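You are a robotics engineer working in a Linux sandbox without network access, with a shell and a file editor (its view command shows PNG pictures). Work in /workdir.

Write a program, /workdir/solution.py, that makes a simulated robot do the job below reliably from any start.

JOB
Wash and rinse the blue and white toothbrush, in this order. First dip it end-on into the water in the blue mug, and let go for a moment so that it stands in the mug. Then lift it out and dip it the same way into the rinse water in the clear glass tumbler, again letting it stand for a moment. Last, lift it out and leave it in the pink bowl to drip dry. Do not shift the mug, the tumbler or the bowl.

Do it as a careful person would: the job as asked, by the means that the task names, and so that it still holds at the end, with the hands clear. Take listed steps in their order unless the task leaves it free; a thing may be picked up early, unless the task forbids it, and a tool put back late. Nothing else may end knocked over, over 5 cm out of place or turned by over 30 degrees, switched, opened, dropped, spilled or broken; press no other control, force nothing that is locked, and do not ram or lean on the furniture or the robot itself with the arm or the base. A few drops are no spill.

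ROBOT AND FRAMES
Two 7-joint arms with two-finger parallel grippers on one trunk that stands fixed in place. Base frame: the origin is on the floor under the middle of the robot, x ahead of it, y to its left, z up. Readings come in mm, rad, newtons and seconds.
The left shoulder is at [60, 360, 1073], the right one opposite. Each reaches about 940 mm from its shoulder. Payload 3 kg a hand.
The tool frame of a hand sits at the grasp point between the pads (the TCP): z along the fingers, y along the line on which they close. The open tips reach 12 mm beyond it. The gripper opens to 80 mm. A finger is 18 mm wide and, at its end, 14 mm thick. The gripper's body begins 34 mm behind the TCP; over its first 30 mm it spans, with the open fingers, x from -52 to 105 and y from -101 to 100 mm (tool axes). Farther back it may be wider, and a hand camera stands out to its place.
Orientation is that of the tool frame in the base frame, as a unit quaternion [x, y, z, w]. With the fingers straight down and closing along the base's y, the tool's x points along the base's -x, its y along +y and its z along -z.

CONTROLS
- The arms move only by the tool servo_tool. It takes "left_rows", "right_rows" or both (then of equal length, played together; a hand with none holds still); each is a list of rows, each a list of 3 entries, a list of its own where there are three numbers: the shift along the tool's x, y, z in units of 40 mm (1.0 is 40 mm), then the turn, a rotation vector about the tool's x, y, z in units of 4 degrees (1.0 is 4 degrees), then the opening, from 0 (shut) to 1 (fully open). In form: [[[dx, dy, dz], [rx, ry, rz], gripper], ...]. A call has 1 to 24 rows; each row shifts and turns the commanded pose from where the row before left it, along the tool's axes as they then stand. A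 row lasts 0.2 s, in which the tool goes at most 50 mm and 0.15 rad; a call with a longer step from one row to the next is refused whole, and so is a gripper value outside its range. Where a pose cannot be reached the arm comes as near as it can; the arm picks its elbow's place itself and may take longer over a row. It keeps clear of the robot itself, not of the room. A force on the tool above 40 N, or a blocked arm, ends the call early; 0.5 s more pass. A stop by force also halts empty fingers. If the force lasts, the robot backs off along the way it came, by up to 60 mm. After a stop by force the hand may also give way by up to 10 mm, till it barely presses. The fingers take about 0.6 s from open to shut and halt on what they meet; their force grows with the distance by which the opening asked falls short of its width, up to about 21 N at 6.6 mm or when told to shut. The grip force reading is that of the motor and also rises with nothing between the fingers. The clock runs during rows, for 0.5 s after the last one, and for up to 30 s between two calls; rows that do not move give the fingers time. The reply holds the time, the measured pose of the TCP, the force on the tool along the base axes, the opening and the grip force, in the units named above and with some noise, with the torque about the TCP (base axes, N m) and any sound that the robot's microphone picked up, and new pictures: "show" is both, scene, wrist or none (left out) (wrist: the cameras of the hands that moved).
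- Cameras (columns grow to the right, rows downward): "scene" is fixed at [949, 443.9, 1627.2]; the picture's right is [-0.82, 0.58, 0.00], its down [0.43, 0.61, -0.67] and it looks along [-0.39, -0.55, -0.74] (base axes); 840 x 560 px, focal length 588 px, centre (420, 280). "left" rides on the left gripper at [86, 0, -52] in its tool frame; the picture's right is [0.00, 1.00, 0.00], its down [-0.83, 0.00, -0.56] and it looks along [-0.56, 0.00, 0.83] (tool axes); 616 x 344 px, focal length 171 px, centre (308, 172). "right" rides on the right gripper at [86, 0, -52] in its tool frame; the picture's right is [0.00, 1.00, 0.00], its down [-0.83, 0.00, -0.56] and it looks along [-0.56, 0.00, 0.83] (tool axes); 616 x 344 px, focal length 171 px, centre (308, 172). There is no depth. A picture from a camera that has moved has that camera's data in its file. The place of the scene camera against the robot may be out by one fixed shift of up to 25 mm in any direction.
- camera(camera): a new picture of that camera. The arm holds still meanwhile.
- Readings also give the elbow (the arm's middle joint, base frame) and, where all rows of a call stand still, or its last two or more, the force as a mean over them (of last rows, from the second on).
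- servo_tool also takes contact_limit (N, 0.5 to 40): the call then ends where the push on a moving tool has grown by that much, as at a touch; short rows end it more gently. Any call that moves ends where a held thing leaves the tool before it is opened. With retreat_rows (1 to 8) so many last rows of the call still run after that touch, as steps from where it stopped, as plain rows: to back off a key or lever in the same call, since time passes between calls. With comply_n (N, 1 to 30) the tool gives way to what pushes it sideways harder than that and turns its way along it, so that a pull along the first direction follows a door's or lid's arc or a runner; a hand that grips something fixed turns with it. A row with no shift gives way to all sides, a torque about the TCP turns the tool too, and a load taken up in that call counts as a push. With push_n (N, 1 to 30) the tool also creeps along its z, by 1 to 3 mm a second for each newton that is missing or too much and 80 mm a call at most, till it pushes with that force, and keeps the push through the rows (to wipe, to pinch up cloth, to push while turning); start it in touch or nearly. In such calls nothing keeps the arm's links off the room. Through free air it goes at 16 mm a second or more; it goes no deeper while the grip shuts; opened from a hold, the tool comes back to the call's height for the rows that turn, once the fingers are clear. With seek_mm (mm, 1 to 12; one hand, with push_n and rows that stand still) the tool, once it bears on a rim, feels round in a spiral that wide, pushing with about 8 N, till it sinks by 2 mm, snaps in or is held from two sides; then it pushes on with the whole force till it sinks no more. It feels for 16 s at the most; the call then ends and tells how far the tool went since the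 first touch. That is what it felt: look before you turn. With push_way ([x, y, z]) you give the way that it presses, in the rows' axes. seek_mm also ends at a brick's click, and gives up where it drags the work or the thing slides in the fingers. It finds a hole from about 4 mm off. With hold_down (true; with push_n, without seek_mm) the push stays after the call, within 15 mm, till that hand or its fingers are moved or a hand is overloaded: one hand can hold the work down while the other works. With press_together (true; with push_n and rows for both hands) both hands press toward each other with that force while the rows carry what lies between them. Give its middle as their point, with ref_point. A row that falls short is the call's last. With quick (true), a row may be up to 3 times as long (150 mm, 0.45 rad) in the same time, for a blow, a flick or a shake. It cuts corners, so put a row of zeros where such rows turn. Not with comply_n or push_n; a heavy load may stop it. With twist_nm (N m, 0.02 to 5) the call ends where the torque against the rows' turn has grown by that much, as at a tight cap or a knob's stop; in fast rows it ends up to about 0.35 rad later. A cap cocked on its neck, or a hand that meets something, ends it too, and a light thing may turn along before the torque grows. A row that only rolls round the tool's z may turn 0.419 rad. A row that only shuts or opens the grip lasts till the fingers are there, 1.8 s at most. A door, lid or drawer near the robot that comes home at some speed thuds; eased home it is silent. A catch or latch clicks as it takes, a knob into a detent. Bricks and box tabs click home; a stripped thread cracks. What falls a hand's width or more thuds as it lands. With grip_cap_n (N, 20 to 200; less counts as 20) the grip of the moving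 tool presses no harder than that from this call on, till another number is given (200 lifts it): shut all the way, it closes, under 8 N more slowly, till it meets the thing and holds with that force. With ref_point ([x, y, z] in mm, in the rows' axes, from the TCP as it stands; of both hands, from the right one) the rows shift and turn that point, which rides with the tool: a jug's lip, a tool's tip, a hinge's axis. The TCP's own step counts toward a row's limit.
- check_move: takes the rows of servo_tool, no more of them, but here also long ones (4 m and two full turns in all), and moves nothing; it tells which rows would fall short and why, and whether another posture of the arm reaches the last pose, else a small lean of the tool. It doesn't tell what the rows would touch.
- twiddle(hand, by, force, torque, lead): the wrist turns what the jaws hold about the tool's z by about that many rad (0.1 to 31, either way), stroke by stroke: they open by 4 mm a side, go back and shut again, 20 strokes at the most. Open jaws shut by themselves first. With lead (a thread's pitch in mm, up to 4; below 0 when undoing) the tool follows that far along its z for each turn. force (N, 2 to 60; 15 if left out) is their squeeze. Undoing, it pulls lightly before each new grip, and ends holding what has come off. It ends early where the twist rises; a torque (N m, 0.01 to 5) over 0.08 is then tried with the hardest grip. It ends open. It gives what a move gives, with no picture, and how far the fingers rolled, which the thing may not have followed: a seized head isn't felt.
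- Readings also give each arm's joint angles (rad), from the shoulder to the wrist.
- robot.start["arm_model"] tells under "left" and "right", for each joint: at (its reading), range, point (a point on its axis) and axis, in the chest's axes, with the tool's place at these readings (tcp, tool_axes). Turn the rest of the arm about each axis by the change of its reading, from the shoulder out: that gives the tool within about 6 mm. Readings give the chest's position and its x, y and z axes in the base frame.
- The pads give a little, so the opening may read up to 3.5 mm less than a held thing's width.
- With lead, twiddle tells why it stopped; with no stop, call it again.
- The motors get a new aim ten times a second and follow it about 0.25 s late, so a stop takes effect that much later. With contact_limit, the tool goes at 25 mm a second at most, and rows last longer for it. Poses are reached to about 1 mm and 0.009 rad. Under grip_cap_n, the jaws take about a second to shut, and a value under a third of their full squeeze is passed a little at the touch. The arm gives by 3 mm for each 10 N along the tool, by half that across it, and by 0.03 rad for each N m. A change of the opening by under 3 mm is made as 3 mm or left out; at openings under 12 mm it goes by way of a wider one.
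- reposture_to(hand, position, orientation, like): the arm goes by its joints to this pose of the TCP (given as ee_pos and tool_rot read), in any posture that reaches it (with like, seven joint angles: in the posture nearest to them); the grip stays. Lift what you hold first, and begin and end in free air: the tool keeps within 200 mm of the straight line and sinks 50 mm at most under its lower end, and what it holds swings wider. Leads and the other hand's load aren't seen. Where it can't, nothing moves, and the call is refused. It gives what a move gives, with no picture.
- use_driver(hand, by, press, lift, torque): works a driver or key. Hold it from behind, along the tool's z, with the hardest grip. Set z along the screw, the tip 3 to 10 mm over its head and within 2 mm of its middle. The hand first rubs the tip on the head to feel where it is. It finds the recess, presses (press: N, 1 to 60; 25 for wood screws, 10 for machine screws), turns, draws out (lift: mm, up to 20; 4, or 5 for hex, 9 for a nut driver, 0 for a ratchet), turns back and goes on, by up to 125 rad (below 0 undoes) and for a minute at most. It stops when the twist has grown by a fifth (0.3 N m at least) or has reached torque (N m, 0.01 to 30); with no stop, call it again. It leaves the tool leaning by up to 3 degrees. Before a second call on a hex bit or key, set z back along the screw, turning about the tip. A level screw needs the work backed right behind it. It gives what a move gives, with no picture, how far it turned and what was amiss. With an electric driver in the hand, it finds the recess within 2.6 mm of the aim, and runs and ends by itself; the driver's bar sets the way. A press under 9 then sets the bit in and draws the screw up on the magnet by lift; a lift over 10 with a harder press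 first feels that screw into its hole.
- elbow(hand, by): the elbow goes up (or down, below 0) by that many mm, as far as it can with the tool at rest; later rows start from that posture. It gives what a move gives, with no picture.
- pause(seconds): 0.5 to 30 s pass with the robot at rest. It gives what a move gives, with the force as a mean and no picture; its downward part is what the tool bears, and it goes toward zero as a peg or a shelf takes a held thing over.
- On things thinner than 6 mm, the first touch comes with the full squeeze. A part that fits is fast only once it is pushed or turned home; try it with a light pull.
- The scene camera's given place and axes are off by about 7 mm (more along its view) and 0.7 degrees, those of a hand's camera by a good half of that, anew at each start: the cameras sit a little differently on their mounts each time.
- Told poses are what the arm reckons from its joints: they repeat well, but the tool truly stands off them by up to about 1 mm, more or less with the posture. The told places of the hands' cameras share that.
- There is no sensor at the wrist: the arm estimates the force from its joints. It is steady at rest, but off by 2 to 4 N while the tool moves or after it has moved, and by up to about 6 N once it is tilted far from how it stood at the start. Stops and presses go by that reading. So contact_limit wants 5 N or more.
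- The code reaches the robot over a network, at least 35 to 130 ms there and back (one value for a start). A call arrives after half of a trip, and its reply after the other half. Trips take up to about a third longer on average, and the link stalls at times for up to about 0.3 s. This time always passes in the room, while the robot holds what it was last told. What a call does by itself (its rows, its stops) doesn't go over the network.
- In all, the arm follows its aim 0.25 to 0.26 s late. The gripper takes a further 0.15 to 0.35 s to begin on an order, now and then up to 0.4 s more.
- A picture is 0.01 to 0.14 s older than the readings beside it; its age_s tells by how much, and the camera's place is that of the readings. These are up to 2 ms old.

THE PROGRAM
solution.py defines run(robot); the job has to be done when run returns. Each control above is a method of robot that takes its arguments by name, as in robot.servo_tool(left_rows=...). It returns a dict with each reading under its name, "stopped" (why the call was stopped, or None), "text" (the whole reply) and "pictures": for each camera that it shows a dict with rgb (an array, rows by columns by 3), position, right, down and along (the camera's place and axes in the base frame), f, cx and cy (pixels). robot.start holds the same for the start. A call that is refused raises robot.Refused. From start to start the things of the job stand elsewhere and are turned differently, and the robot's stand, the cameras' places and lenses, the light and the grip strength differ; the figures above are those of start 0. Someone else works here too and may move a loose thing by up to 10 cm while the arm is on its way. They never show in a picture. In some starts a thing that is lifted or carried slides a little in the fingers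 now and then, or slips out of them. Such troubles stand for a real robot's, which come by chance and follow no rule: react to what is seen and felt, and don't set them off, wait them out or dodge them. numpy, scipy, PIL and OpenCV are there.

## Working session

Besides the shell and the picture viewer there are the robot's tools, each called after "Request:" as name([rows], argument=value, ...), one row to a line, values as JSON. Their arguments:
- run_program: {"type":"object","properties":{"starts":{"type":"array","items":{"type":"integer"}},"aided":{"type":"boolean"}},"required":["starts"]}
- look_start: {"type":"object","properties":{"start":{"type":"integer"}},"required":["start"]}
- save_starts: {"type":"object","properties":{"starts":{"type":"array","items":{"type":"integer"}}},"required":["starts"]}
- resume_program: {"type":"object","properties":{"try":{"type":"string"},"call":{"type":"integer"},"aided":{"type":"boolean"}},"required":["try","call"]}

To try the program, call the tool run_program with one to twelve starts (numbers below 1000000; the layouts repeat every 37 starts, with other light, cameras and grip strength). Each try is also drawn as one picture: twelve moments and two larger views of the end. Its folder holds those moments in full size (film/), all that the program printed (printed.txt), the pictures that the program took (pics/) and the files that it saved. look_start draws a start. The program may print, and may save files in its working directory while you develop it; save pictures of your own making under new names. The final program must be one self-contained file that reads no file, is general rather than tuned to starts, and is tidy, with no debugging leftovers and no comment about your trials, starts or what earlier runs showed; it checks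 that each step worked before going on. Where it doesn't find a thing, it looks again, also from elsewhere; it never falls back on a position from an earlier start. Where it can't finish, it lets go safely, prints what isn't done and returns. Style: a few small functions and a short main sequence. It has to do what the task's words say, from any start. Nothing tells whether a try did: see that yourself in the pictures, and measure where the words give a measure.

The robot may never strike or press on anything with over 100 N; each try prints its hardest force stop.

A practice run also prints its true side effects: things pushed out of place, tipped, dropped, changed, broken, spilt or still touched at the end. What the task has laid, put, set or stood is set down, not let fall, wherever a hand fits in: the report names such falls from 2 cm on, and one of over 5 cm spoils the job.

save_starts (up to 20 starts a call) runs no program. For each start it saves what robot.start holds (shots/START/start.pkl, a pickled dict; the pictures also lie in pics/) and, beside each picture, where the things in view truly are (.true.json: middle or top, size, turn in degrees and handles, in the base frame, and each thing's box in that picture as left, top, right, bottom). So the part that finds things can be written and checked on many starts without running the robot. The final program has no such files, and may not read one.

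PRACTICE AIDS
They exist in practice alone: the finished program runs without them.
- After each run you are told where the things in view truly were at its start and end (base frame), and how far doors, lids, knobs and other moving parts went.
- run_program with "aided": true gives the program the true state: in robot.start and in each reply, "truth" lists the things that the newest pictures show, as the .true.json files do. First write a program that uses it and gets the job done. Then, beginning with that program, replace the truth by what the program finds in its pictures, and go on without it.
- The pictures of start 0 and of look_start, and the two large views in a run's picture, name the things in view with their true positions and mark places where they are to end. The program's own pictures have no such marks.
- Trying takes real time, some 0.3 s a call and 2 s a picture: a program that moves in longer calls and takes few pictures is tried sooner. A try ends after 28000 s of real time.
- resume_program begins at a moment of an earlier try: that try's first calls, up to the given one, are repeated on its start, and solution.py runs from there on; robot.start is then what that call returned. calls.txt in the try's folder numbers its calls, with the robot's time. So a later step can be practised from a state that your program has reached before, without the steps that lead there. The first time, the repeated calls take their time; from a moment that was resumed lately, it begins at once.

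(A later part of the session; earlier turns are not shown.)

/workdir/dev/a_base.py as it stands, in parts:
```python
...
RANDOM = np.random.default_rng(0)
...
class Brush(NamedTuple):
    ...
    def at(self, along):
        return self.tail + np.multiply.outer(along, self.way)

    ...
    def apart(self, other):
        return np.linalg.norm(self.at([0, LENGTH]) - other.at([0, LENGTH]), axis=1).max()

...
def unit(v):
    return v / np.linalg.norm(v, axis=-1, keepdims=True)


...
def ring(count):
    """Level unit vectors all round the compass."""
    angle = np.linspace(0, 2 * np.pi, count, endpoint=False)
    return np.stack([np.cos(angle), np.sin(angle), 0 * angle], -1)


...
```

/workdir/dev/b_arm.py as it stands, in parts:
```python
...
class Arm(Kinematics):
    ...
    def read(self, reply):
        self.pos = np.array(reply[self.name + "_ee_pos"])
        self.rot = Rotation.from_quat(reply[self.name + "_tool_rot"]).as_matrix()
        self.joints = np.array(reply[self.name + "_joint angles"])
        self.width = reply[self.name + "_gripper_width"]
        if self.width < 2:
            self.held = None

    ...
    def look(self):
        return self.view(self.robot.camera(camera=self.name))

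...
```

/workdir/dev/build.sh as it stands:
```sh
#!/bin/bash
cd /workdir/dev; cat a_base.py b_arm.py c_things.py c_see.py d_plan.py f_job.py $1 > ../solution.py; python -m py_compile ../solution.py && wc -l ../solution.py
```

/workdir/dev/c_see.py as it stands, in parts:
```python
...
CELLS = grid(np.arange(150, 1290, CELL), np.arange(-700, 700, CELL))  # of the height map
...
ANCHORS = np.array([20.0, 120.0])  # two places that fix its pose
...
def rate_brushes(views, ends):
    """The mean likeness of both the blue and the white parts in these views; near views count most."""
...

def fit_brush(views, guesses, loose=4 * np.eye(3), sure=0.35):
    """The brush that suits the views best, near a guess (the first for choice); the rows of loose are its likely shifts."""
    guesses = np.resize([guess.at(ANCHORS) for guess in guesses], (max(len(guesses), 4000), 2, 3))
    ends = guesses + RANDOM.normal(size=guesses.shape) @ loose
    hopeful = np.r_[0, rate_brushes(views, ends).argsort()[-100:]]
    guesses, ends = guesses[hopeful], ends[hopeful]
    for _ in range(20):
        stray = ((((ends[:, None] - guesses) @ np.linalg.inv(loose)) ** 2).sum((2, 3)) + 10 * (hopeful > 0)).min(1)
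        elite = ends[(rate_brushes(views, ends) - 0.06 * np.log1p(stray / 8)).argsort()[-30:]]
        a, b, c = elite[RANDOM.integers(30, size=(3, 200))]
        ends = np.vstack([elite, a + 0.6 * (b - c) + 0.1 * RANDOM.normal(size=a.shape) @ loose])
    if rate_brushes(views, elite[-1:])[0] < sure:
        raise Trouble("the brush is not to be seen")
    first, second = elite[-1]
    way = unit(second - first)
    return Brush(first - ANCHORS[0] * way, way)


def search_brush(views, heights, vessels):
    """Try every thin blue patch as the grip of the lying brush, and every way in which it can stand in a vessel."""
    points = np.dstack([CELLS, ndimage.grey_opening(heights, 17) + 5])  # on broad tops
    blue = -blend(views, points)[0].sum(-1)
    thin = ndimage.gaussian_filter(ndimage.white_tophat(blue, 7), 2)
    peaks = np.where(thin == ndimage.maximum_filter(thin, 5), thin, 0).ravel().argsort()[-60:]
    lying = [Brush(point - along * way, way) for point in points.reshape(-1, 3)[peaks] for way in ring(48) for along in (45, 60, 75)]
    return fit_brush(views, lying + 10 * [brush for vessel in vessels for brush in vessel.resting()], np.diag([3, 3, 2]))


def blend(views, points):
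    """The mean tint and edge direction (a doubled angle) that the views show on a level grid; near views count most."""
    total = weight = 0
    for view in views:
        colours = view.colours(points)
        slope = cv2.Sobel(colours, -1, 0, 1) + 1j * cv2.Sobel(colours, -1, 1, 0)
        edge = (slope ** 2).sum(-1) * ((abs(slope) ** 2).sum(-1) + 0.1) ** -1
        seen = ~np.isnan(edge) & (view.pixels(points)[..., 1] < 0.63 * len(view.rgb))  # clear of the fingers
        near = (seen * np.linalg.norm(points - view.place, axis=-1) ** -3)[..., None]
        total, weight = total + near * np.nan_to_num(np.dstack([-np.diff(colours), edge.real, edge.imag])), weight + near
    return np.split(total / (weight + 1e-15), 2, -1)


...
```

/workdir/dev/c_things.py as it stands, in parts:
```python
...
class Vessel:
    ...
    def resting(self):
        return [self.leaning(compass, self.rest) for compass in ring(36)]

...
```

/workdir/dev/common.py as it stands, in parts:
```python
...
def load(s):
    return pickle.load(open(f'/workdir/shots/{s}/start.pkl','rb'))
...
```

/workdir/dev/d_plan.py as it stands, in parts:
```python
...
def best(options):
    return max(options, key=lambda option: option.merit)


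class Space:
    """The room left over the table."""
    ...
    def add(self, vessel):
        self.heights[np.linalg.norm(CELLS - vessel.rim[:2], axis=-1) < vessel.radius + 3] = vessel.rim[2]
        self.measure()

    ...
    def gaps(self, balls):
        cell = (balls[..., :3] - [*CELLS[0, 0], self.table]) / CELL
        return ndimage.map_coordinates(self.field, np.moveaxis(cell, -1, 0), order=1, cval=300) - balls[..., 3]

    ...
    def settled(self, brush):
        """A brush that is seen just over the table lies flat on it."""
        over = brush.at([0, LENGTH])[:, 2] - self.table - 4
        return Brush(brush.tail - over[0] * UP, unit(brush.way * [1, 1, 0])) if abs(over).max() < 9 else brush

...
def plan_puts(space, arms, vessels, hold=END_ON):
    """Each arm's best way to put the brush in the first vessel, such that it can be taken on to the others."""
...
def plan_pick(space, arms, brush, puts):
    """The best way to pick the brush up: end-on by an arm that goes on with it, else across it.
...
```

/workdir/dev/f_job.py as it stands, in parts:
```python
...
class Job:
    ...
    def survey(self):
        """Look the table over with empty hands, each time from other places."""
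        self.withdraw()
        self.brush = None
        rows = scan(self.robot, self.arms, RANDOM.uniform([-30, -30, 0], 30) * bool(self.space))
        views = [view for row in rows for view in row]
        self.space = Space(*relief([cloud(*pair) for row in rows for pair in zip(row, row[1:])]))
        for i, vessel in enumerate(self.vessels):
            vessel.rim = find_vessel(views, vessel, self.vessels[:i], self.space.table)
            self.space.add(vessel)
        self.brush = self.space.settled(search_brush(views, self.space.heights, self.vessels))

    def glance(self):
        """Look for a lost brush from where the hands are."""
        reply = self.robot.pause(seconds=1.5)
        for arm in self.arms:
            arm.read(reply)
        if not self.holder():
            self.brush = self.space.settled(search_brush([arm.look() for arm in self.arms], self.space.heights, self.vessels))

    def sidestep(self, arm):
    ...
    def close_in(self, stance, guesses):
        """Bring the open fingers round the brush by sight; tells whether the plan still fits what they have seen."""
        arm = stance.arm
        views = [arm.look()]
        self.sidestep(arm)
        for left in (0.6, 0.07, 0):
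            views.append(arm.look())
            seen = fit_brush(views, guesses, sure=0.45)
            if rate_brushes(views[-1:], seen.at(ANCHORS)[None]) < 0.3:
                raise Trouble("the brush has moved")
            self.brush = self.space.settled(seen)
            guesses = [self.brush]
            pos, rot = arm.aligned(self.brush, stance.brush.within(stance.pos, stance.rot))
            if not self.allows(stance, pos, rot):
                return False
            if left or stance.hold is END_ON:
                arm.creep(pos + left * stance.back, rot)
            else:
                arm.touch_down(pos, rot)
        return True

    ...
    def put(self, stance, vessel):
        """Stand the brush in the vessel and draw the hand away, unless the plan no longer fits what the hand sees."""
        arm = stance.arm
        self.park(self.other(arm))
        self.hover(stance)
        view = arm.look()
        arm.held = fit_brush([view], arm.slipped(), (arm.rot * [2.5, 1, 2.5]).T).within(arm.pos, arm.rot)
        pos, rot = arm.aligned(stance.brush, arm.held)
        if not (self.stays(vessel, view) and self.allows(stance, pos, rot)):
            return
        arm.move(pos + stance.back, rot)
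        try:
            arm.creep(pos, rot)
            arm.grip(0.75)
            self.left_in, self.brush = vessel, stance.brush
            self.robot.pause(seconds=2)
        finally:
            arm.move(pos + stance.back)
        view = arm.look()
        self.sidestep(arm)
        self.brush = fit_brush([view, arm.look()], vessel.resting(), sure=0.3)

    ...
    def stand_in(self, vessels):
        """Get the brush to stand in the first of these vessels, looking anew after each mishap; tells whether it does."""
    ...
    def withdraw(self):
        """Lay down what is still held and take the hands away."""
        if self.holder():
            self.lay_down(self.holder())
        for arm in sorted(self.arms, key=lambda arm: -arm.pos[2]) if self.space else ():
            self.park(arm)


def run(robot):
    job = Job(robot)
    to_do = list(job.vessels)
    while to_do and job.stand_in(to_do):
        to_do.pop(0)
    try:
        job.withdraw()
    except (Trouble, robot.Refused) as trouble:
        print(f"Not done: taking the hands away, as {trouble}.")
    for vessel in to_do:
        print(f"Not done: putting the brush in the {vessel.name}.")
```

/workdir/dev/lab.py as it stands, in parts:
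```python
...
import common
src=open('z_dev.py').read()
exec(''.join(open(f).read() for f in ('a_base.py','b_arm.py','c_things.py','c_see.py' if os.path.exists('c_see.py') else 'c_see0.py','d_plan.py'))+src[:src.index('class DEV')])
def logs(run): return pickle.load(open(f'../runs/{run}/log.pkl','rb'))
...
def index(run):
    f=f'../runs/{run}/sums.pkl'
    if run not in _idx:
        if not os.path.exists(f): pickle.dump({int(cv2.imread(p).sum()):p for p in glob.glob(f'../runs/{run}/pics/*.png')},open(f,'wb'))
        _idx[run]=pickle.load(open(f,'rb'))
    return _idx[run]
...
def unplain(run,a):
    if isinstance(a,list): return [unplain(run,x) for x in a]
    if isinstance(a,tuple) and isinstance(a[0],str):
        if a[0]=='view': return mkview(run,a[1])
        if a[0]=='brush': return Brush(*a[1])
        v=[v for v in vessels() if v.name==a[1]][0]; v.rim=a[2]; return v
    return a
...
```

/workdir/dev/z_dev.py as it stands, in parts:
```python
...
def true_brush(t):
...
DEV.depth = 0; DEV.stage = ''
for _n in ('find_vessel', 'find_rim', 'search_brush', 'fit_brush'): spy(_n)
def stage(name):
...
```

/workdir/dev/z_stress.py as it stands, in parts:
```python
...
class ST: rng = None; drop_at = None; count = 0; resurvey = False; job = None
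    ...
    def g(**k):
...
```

View /workdir/runs/017_start311/film.png

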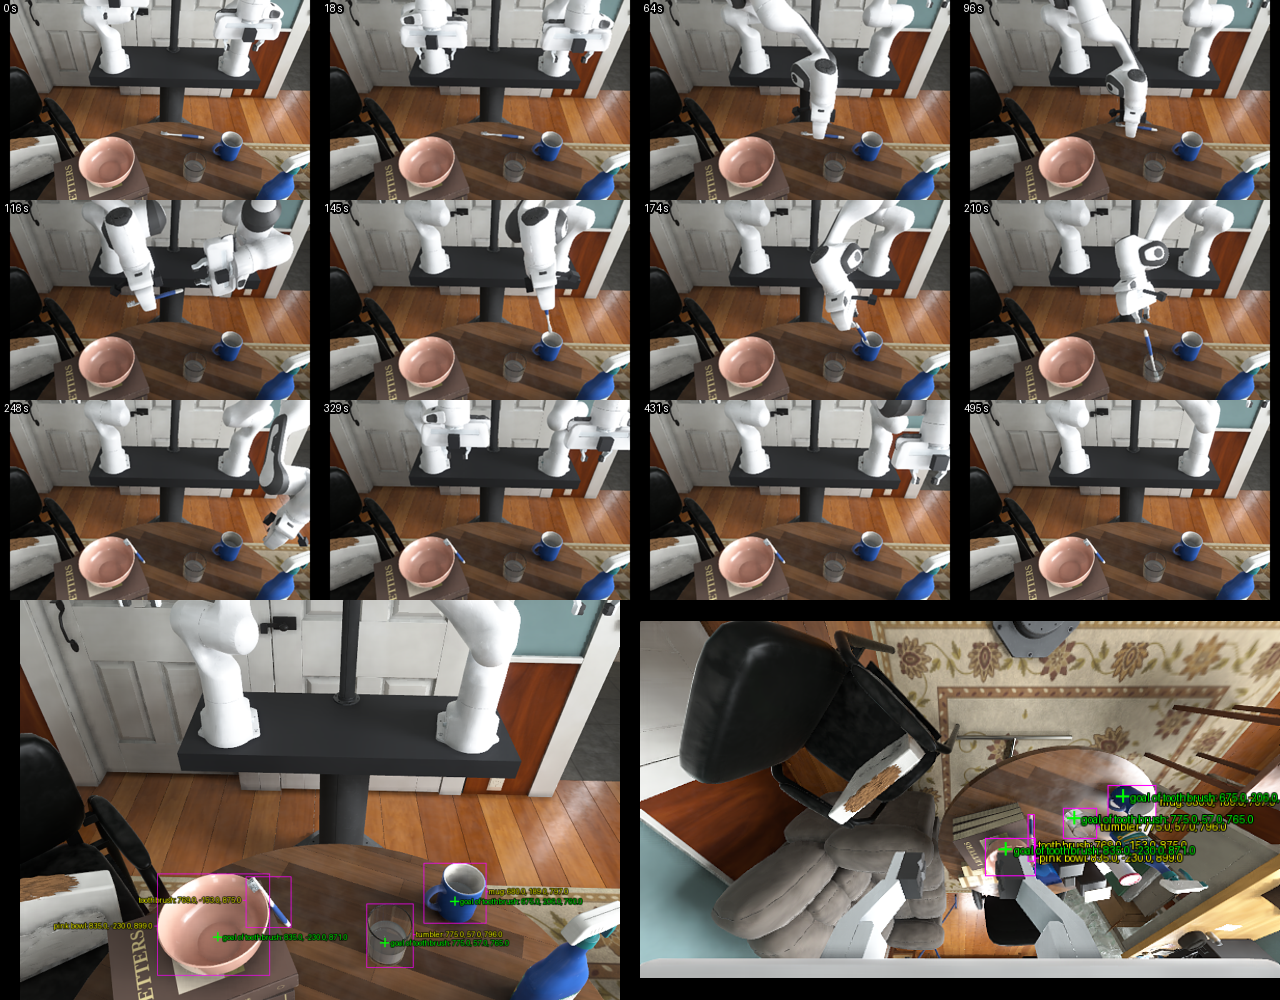

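```bash
cd /workdir/dev; grep -A28 -E "^94 " ../runs/017_start311/trace.txt | cut -c1-200; grep -E "search_brush|fit_brush /pick" ../runs/017_start343/trace.txt | cut -c1-170 | head -12
```

```text
94 servo_tool 226.7 None ([676.0, 14.0, 1000.0], 9.4) ([400.0, -399.0, 1259.0], 39.8) ([697.0, 23.0, 974.0], 21.0, 114, [862.0, 1024.0])
== /put
== /put/hover ('left', 0.88, array([ 728., -191.,  974.]), array([  2.,   0., -24.]), array([0., 0., 1.]))
95 servo_tool 230.9 None ([706.0, -169.0, 1078.0], 9.4) ([400.0, -399.0, 1259.0], 39.8) ([733.0, -178.0, 1060.0], -18.0, 95, [975.0, 1100.0])
96 servo_tool 232.7 None ([705.0, -169.0, 1078.0], 28.5) ([400.0, -399.0, 1259.0], 39.8) ([760.0, -140.0, 840.0], -55.0, 108, [782.0, 968.0])
97 servo_tool 234.4 None ([705.0, -169.0, 1078.0], 0.0) ([400.0, -399.0, 1259.0], 39.8) ([760.0, -140.0, 840.0], -55.0, 108, [782.0, 968.0])
!! /put/hover the brush has slipped out of the fingers
!! /put the brush has slipped out of the fingers
== /glance
98 pause 236.5 None ([705.0, -169.0, 1078.0], 0.0) ([400.0, -399.0, 1259.0], 39.8) ([760.0, -140.0, 840.0], -55.0, 108, [782.0, 968.0])
99 camera None None ([760.0, -140.0, 840.0], -55.0, 108, [782.0, 968.0])
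100 camera None None ([760.0, -140.0, 840.0], -55.0, 108, [782.0, 968.0])
    search_brush /glance 2 score 0.47 [708. 326. 752.] [-0.55 -0.84  0.02] err [-58. 438. -54.] [-115.  393. -127.] [-180.  340. -210.]
== /pick
== /pick/grasp
== /pick/grasp/hover ('left', 0.04, array([702., 317., 765.]), array([13., -0.,  7.]), array([-0.95,  0.  ,  0.31]))
101 servo_tool 243.7 None ([701.0, 317.0, 866.0], 40.0) ([400.0, -399.0, 1259.0], 39.8) ([760.0, -140.0, 840.0], -55.0, 108, [782.0, 968.0])
102 camera None None ([760.0, -140.0, 840.0], -55.0, 108, [782.0, 968.0])
103 servo_tool 245.5 None ([664.0, 342.0, 867.0], 40.0) ([400.0, -399.0, 1259.0], 39.8) ([760.0, -140.0, 840.0], -55.0, 108, [782.0, 968.0])
104 camera None None ([760.0, -140.0, 840.0], -55.0, 108, [782.0, 968.0])
105 servo_tool 247.6 None ([664.0, 342.0, 867.0], 40.0) ([400.0, -399.0, 1259.0], 39.8) ([760.0, -140.0, 840.0], -55.0, 108, [782.0, 968.0])
106 servo_tool 249.4 None ([702.0, 317.0, 865.0], 40.0) ([400.0, -399.0, 1259.0], 39.8) ([760.0, -140.0, 840.0], -55.0, 108, [782.0, 968.0])
!! /pick/grasp the brush is not to be seen
!! /pick the brush is not to be seen
== /survey
== /survey/withdraw
107 servo_tool 255.0 None ([400.0, 401.0, 1260.0], 40.0) ([400.0, -399.0, 1259.0], 39.8) ([760.0, -140.0, 840.0], -55.0, 108, [782.0, 968.0])
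108 servo_tool 257.8 None ([307.0, 282.0, 1290.0], 40.0) ([305.0, -147.0, 1289.0], 39.8) ([760.0, -140.0, 840.0], -55.0, 108, [782.0, 968.0])
109 servo_tool 259.4 None ([306.0, 207.0, 1290.0], 40.0) ([307.0, -224.0, 1289.0], 39.8) ([760.0, -140.0, 840.0], -55.0, 108, [782.0, 968.0])
    search_brush /survey 24 score 0.79 [528. -67. 756.] [ 0.92  0.39 -0.03] err [-2. -2.  1.] [-2. -2. -1.] [-2. -3. -4.]
    fit_brush /pick/grasp 2 score 0.96 [531. -63. 753.] [0.92 0.39 0.01] err [ 2.  2. -1.] [ 2.  2. -0.] [2. 2. 1.]
    fit_brush /pick/grasp 3 score 0.97 [532. -63. 754.] [0.92 0.39 0.  ] err [ 2.  2. -0.] [2. 2. 0.] [2. 2. 1.]
    fit_brush /pick/grasp 4 score 0.91 [532. -63. 754.] [0.92 0.38 0.  ] err [ 3.  2. -0.] [3. 2. 0.] [3. 1. 0.]
    search_brush /glance 2 score 0.36 [1338. -282.  752.] [-0.92  0.39  0.03] err [ 568. -468.   -1.] [ 467. -365.    1.] [ 351. -246.    4.]
    search_brush /survey 24 score 0.68 [743. 213. 753.] [ 0.36 -0.93 -0.01] err [ 1. -2. -1.] [-0. -3. -2.] [-1. -3. -3.]
    fit_brush /pick/grasp 2 score 0.92 [742. 214. 751.] [ 0.37 -0.93  0.05] err [ 1. -1. -2.] [ 0. -1.  2.] [-0. -1.  5.]
    fit_brush /pick/grasp 3 score 0.93 [742. 214. 751.] [ 0.37 -0.93  0.04] err [ 0. -1. -2.] [ 0. -1.  1.] [-0. -1.  5.]
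    fit_brush /pick/grasp 4 score 0.93 [741. 214. 753.] [ 0.37 -0.93  0.03] err [-1. -1. -0.] [-1. -1.  2.] [-1. -1.  4.]
    search_brush /glance 2 score 0.87 [ 557. -124.  752.] [0.01 1.   0.02] err [ 1.  2. -1.] [1. 2. 0.] [0. 2. 2.]
    fit_brush /pick/grasp 2 score 0.96 [ 558. -127.  756.] [ 0.01  1.   -0.03] err [ 2. -1.  2.] [ 2. -1. -0.] [ 1. -1. -3.]
    fit_brush /pick/grasp 3 score 0.96 [ 558. -127.  755.] [ 0.02  1.   -0.02] err [ 2. -1.  1.] [ 2. -1. -1.] [ 2. -1. -3.]
```

```bash
cd /workdir/runs; python - <<'E'
import re,glob,numpy as np,collections
D=collections.defaultdict(list)
for f in glob.glob('01[167]_*/trace.txt'):
    for l in open(f):
        m=re.match(r'\s+(search_brush|fit_brush) (\S+) (\d+) score (\S+) (\[.*?\]) (\[.*?\]) err (\[.*?\]) (\[.*?\]) (\[.*?\])',l)
        if not m: continue
        v=[np.array(g[1:-1].split(),float) for g in m.groups()[4:]]
        kind='stand' if v[1][2]<-.4 else 'lie'
        bad=np.linalg.norm(v[2])>15
        D[(m[1],m[2],m[3] if m[2]=='/put' else '',kind if 'hand' not in m[2] else '', 'BAD' if bad else 'ok')].append(float(m[4]))
for k in sorted(D): print(k,len(D[k]),np.percentile(D[k],[0,5,25,50,100]).round(2))
E
```

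```text
('fit_brush', '/hand_over/grasp', '', '', 'ok') 87 [0.53 0.57 0.68 0.77 0.9 ]
('fit_brush', '/pick/grasp', '', 'lie', 'BAD') 5 [0.49 0.5  0.54 0.54 0.59]
('fit_brush', '/pick/grasp', '', 'lie', 'ok') 117 [0.67 0.82 0.93 0.95 0.98]
('fit_brush', '/pick/grasp', '', 'stand', 'ok') 171 [0.73 0.78 0.82 0.85 0.95]
('fit_brush', '/put', '1', 'stand', 'ok') 80 [0.74 0.78 0.86 0.89 0.95]
('fit_brush', '/put', '2', 'stand', 'ok') 80 [0.72 0.78 0.82 0.84 0.96]
('search_brush', '/glance', '', 'lie', 'BAD') 2 [0.36 0.37 0.39 0.42 0.47]
('search_brush', '/glance', '', 'lie', 'ok') 14 [0.81 0.84 0.87 0.91 0.96]
('search_brush', '/glance', '', 'stand', 'ok') 3 [0.81 0.81 0.82 0.83 0.86]
('search_brush', '/survey', '', 'lie', 'ok') 28 [0.6  0.67 0.73 0.78 0.84]
('search_brush', '/survey', '', 'stand', 'ok') 6 [0.54 0.55 0.57 0.6  0.68]
```

```bash
cd /workdir/dev; cat > t_prop.py <<'E'
from lab import *
import warnings; warnings.simplefilter('ignore')
run='017_start311'; L=logs(run)
e=[e for e in L if e['fn']=='search_brush' and e['n']==119][0]
V,heights,vs=[unplain(run,a) for a in e['args']]
rel=[x for x in L if x['fn']=='relief' and x['n']==119][0]['out']
t=true_brush(e['T']['toothbrush']); print(t,rate_brushes(V,t.at(ANCHORS)[None]))
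def propped(views,heights,table):
    levels=table+np.arange(25,190,15)
    thin=np.dstack([ndimage.gaussian_filter(ndimage.white_tophat(-blend(views,np.dstack([CELLS,np.full(heights.shape,z)]))[0].sum(-1),7),1.5) for z in levels])
    peaks=np.where(thin==ndimage.maximum_filter(thin,3),thin,0).ravel().argsort()[-60:]
    i,j,k=np.unravel_index(peaks,thin.shape); P=np.c_[CELLS[i,j],levels[k]]
    print('nearest peak',np.linalg.norm(P-t.at(60),axis=1).min(),np.linalg.norm(P-t.at(60),axis=1).argmin())
    ways=unit(RANDOM.normal(size=(200,3)))
    return fit_brush(views,[Brush(p-60*w,w) for p in P for w in ways],6*np.eye(3),0)
t0=time.time(); b=propped(V,heights,rel[0]); print(b,rate_brushes(V,b.at(ANCHORS)[None]),b.apart(t),time.time()-t0)
class R: start=common.load(311)
arms=[Arm(R,'left'),Arm(R,'right')]; sp=Space(*rel)
for v in vs: sp.add(v)
p=plan_pick(sp,arms,t,plan_puts(sp,arms,vs[2:])); print(p.merit,p.hold,p.pos,p.rot[:,2])
print(np.round(sp.gaps(t.balls)))
E
OMP_NUM_THREADS=1 python t_prop.py
```

```text
Brush(tail=array([ 749.94260638, -125.63505568,  785.85688177]), way=array([ 0.17766067, -0.25372174,  0.95082173])) [0.71853499]
nearest peak 8.903726434055752 52
Brush(tail=array([ 748.59398389, -127.23524525,  788.38465694]), way=array([ 0.16571529, -0.24244012,  0.95590859])) [0.75274709] 5.059334606067402 17.485510110855103
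0.11467088038576617 Brush(tail=array([-180. ,    0. ,    8.8]), way=array([1., 0., 0.])) [ 777.12222979 -164.45096947  959.73049365] [ 0.5453747  -0.77886353 -0.30973866]
[-10. -10. -10. -10. -10. -10. -10. -10.   7.]
```

```bash
cd /workdir/dev; python - <<'E'
def sub(f,a,b):
    s=open(f).read(); assert s.count(a)==1,(f,a); open(f,'w').write(s.replace(a,b))
s=open('c_see.py').read()
i=s.index('def search_brush('); j=s.index('def blend(')
s=s[:i]+'''def blue_patches(views, levels):
    """The places at these levels (heights or maps of heights) where thin blue things show best."""
    points = np.stack([np.dstack([CELLS, np.broadcast_to(level, CELLS.shape[:2])]) for level in levels])
    blue = np.stack([-blend(views, sheet)[0].sum(-1) for sheet in points])
    thin = ndimage.gaussian_filter(ndimage.white_tophat(blue, (1, 7, 7)), (0, 2, 2))
    peaks = np.where(thin == ndimage.maximum_filter(thin, (3, 5, 5)), thin, 0)
    return points.reshape(-1, 3)[peaks.ravel().argsort()[-60:]]


def search_brush(views, heights, vessels, sure):
    """Try every thin blue patch on a broad top as the grip of the lying brush, and every way to stand in a vessel."""
    patches = blue_patches(views, [ndimage.grey_opening(heights, 17) + 5])
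    lying = [Brush(patch - along * way, way) for patch, way, along in product(patches, ring(48), (45, 60, 75))]
    standing = [brush for vessel in vessels for brush in vessel.resting()]
    return fit_brush(views, lying + 10 * standing, np.diag([3, 3, 2]), sure)


def search_propped(views, table):
    """Try every thin blue patch over the table as the grip of a brush that leans on something."""
    patches, ways = blue_patches(views, table + np.arange(25, 190, 15)), unit(RANDOM.normal(size=(200, 3)))
    return fit_brush(views, [Brush(patch - 60 * way, way) for patch, way in product(patches, ways)], 6 * np.eye(3), 0.55)


'''+s[j:]
s=s.replace('loose=4 * np.eye(3), sure=0.35)','loose=4 * np.eye(3), sure=0.45)')
open('c_see.py','w').write(s)
sub('f_job.py','''        self.brush = self.space.settled(search_brush(views, self.space.heights, self.vessels))

    def glance''','''        try:
            self.brush = self.space.settled(search_brush(views, self.space.heights, self.vessels, sure=0.42))
        except Trouble:
            self.brush = search_propped(views, self.space.table)

    def glance''')
sub('f_job.py','''            self.brush = self.space.settled(search_brush([arm.look() for arm in self.arms], self.space.heights, self.vessels))
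''','''            views = [arm.look() for arm in self.arms]
            self.brush = self.space.settled(search_brush(views, self.space.heights, self.vessels, sure=0.55))
''')
sub('f_job.py','fit_brush(views, guesses, sure=0.45)','fit_brush(views, guesses)')
sub('f_job.py','vessel.resting(), sure=0.3)','vessel.resting())')
sub('z_dev.py',"'search_brush', 'fit_brush')","'search_brush', 'search_propped', 'fit_brush')")
E
cat > t_prop.py <<'E'
from lab import *
import lab, warnings; warnings.simplefilter('ignore')
cv2.setNumThreads(1)
for a in sys.argv[1:]:
    run,n=a.split(':'); L=logs(run)
    e=[e for e in L if e['fn']=='search_brush' and e['n']==int(n)][0]
    V,heights,vs=[unplain(run,a) for a in e['args']][:3]
    table=[x for x in L if x['fn']=='relief' and x['n']==int(n)][0]['out'][0]
    t=true_brush(e['T']['toothbrush'])
    if int(n)>12:
        b=search_propped(V,table); print(a,'found',rate_brushes(V,b.at(ANCHORS)[None]).round(2),b.apart(t).round(),flush=True)
    else:
        P=blue_patches(V,table+np.arange(25,190,15)); P=P[np.linalg.norm((P-t.at(60))[:,:2],axis=1)>130]
        b=fit_brush(V,[Brush(p-60*w,w) for p in P for w in unit(RANDOM.normal(size=(200,3)))],6*np.eye(3),0)
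        print(a,'phantom',rate_brushes(V,b.at(ANCHORS)[None]).round(2),b.at(60).round(),flush=True)
E
OMP_NUM_THREADS=1 python t_prop.py 017_start311:119 017_start311:133 017_start311:147 017_start311:161 017_start315:12 017_start343:12 017_start361:12 > /tmp/a.txt & OMP_NUM_THREADS=1 python t_prop.py 011_start118:12 016_start120:12 016_start128:12 017_start331:12 017_start328:12 011_start132:12 016_start133:12 > /tmp/b.txt; wait; cat /tmp/a.txt /tmp/b.txt
```

```text
017_start311:119 found [0.75] 5.0
017_start311:133 found [0.75] 3.0
017_start311:147 found [0.75] 3.0
017_start311:161 found [0.77] 5.0
017_start315:12 phantom [0.42] [808.  75. 851.]
017_start343:12 phantom [0.38] [890. 325. 926.]
017_start361:12 phantom [0.37] [889. 328. 819.]
011_start118:12 phantom [0.33] [381. 185. 923.]
016_start120:12 phantom [0.36] [878. 323. 930.]
016_start128:12 phantom [0.38] [884. 317. 935.]
017_start331:12 phantom [0.36] [880. 314. 924.]
017_start328:12 phantom [0.4] [876. 371. 925.]
011_start132:12 phantom [0.38] [789. -21. 815.]
016_start133:12 phantom [0.37] [878. 275. 929.]
```

```bash
cd /workdir/dev; python - <<'E'
def sub(f,a,b):
    s=open(f).read(); assert s.count(a)==1,(f,a); open(f,'w').write(s.replace(a,b))
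s=open('f_job.py').read()
i=s.index('def run(robot):')
s=s[:i].rstrip('\n')+'''

    def finish(self):
        """Withdraw, trying again where something is in the way; tells whether the hands are empty and clear."""
        for _ in range(3):
            try:
                self.withdraw()
                return True
            except (Trouble, self.robot.Refused) as trouble:
                print(f"On taking the hands away: {trouble}.")
        return False


def run(robot):
    job = Job(robot)
    to_do = list(job.vessels)
    while to_do and job.stand_in(to_do):
        print(f"The brush stands in the {to_do.pop(0).name}.")
    if not job.finish():
        print("Not done: taking the hands away.")
    for vessel in to_do:
        print(f"Not done: putting the brush in the {vessel.name}.")
'''
open('f_job.py','w').write(s)
E
./build.sh; awk 'length>120{print FILENAME": "FNR": "length}' ../solution.py | wc -l; awk 'length>120{print FNR": "$0}' ../solution.py; python -m pyflakes ../solution.py 2>&1 | head; python - <<'E'
import re,ast,collections
s=open('/workdir/solution.py').read(); t=ast.parse(s)
names=[n.name for n in ast.walk(t) if isinstance(n,(ast.FunctionDef,ast.ClassDef))]+[x.id for n in t.body if isinstance(n,ast.Assign) for x in ast.walk(n.targets[0]) if isinstance(x,ast.Name)]
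print('unused:',[n for n in names if len(re.findall(r'\b'+n+r'\b',s))<2])
print(sorted(((n.end_lineno-n.lineno+1,n.name) for n in ast.walk(t) if isinstance(n,ast.FunctionDef)),reverse=True)[:10])
E
```

```text
942 ../solution.py
31
203:         gone = np.r_[0, np.maximum(np.linalg.norm(np.diff(pos, axis=0), axis=1), 330 * np.linalg.norm(turns, axis=1)).cumsum()]
208:         return [[((pos[i + 1] - pos[i]) @ rot[i] / 40).tolist(), (np.degrees(rotvec(rot[i].T @ rot[i + 1])) / 4).tolist(),
255:             reply = robot.servo_tool(**{arm.name + "_rows": rows + arm.still(count - len(rows)) for arm, rows in zip(arms, moves)},
291:         return np.linalg.norm(tip[:2]) < self.radius + 10 and -self.height - 15 < tip[2] < -25 and brush.tail[2] > self.rim[2]
300:             Vessel("tumbler", 39, 92, ((47, 34.5), (0, 38), (80, 37)), (0.04, 0.04), 0.21, 0, (24, 15, 75), (37, 29, 77)),
309: SPOTS = np.r_[5, 5, 5, np.arange(6, 104, 4), np.arange(108, 185, 10), 184, 184]  # places on the brush that are looked at
319:         self.rgb = np.minimum(picture["rgb"] / arm.cast, 255 / arm.cast.max()).round().astype(np.uint8) if arm else picture["rgb"]
345:         within, beside = view.colours(axis + radius * (front + 0.4 * outward)), view.colours(axis + (radius + 2.5) * outward)
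358:         near = np.linalg.norm(ends.mean(1) - view.place, axis=1, keepdims=True) ** -2 * np.where(np.isnan(score), 0.1, 1)
365:     """The brush that suits the views best, near a guess (the first for choice); the rows of loose are its likely shifts."""
402:     return fit_brush(views, [Brush(patch - 60 * way, way) for patch, way in product(patches, ways)], 6 * np.eye(3), 0.55)
414:         total, weight = total + near * np.nan_to_num(np.dstack([-np.diff(colours), edge.real, edge.imag])), weight + near
438:     points, score = map(np.concatenate, zip(*(rate_rims(views, vessel, middle + lift * UP, span, pitch) for lift in lifts)))
447:     rim = find_rim(views, vessel, others, np.array([700, 0, table + vessel.height]), 450, np.arange(0, vessel.raised + 1, 16))
488:         parallax = matcher.compute(*(cv2.remap(view.rgb, where, None, cv2.INTER_LINEAR) for view, where in zip((a, b), maps))) / 16
497:     bins = [np.r_[c - step / 2, c[-1] + step / 2] for c, step in ((CELLS[:, 0, 0], CELL), (CELLS[0, :, 1], CELL), (levels, 10))]
498:     votes = sum(ndimage.maximum_filter(np.histogramdd(points, bins)[0] > 0, (1, 1, 3)).astype(np.uint8) for points in clouds)
550:             aside = CELL * cv2.distanceTransform(np.uint8(self.heights <= self.table + level), cv2.DIST_L2, cv2.DIST_MASK_PRECISE)
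582:     across, jaws = rotmat(np.radians(roll) * brush.way) @ unit(np.cross(brush.way, UP)), unit(Y - hold.way[1] * hold.way)
595:     """Rate (brush, hold, roll, back) wishes from 0 to 1 by clearance and ease; a number for back means along the tool."""
599:     gap = np.min([np.minimum(space.gap(placed(HAND_BALLS, at, rot)), space.gaps(placed(FINGER_BALLS, at + 12 * UP, rot)).min(1) + 5)
607:         worth *= 0.85 + 0.15 * rot[fit, 2, 0] - 0.07 * abs(above[:, 4]) - 0.03 * abs(above[:, 6] - arm.REST[6])  # camera up, wrist straight
625:         onward = np.max([[pick.merit * then[arm].merit for pick in round_the_compass(arm, vessel.rest, END_ON, lambda _: 70)] for arm in arms], 0)
627:     return {arm: best(map(Stance.times, round_the_compass(arm, vessel.put, hold, vessel.way_out), onward)) for arm in arms}
633:     ways = [rotmat(-taker.side * np.radians(turn) * UP) @ rotmat(np.radians(dip) * Y) @ X for turn in (45, 80) for dip in (15, 45)]
637:     takes = stances(space, taker, [(brush, END_ON, roll + turn, 80) for turn in (90, 270) for brush in brushes for roll in rolls])
643:             gap = min(spacing(*hands), spacing(limbs[0], np.vstack([hands[1], limbs[1]])) - 50, spacing(hands[0], limbs[1]) - 50)
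658:             swivel = [Brush(brush.at(along) - along * way, way) for way in rotmat(np.outer(np.radians([skew / 2, skew]), UP)) @ brush.way]
665:         options += [pick.times(puts[arm].merit) for pick in stances(space, arm, [(brush, END_ON, roll, 70) for roll in LEVEL_JAWS])]
783:         shift = max((-45, 45, -25, 25), key=lambda y: min(self.room(arm, arm.pos + y * arm.rot[:, 1], arm.rot), 15) + abs(y) / 9)
897:         """Get the brush to stand in the first of these vessels, looking anew after each mishap; tells whether it does."""
python3.13: No module named pyflakes
unused: ['run', 'apart']
[(21, 'put'), (20, 'route'), (20, 'close_in'), (19, 'stand_in'), (19, 'plan_pick'), (17, 'stances'), (17, 'plan_handover'), (16, 'likeness'), (16, 'fit_brush'), (16, 'cloud')]
```

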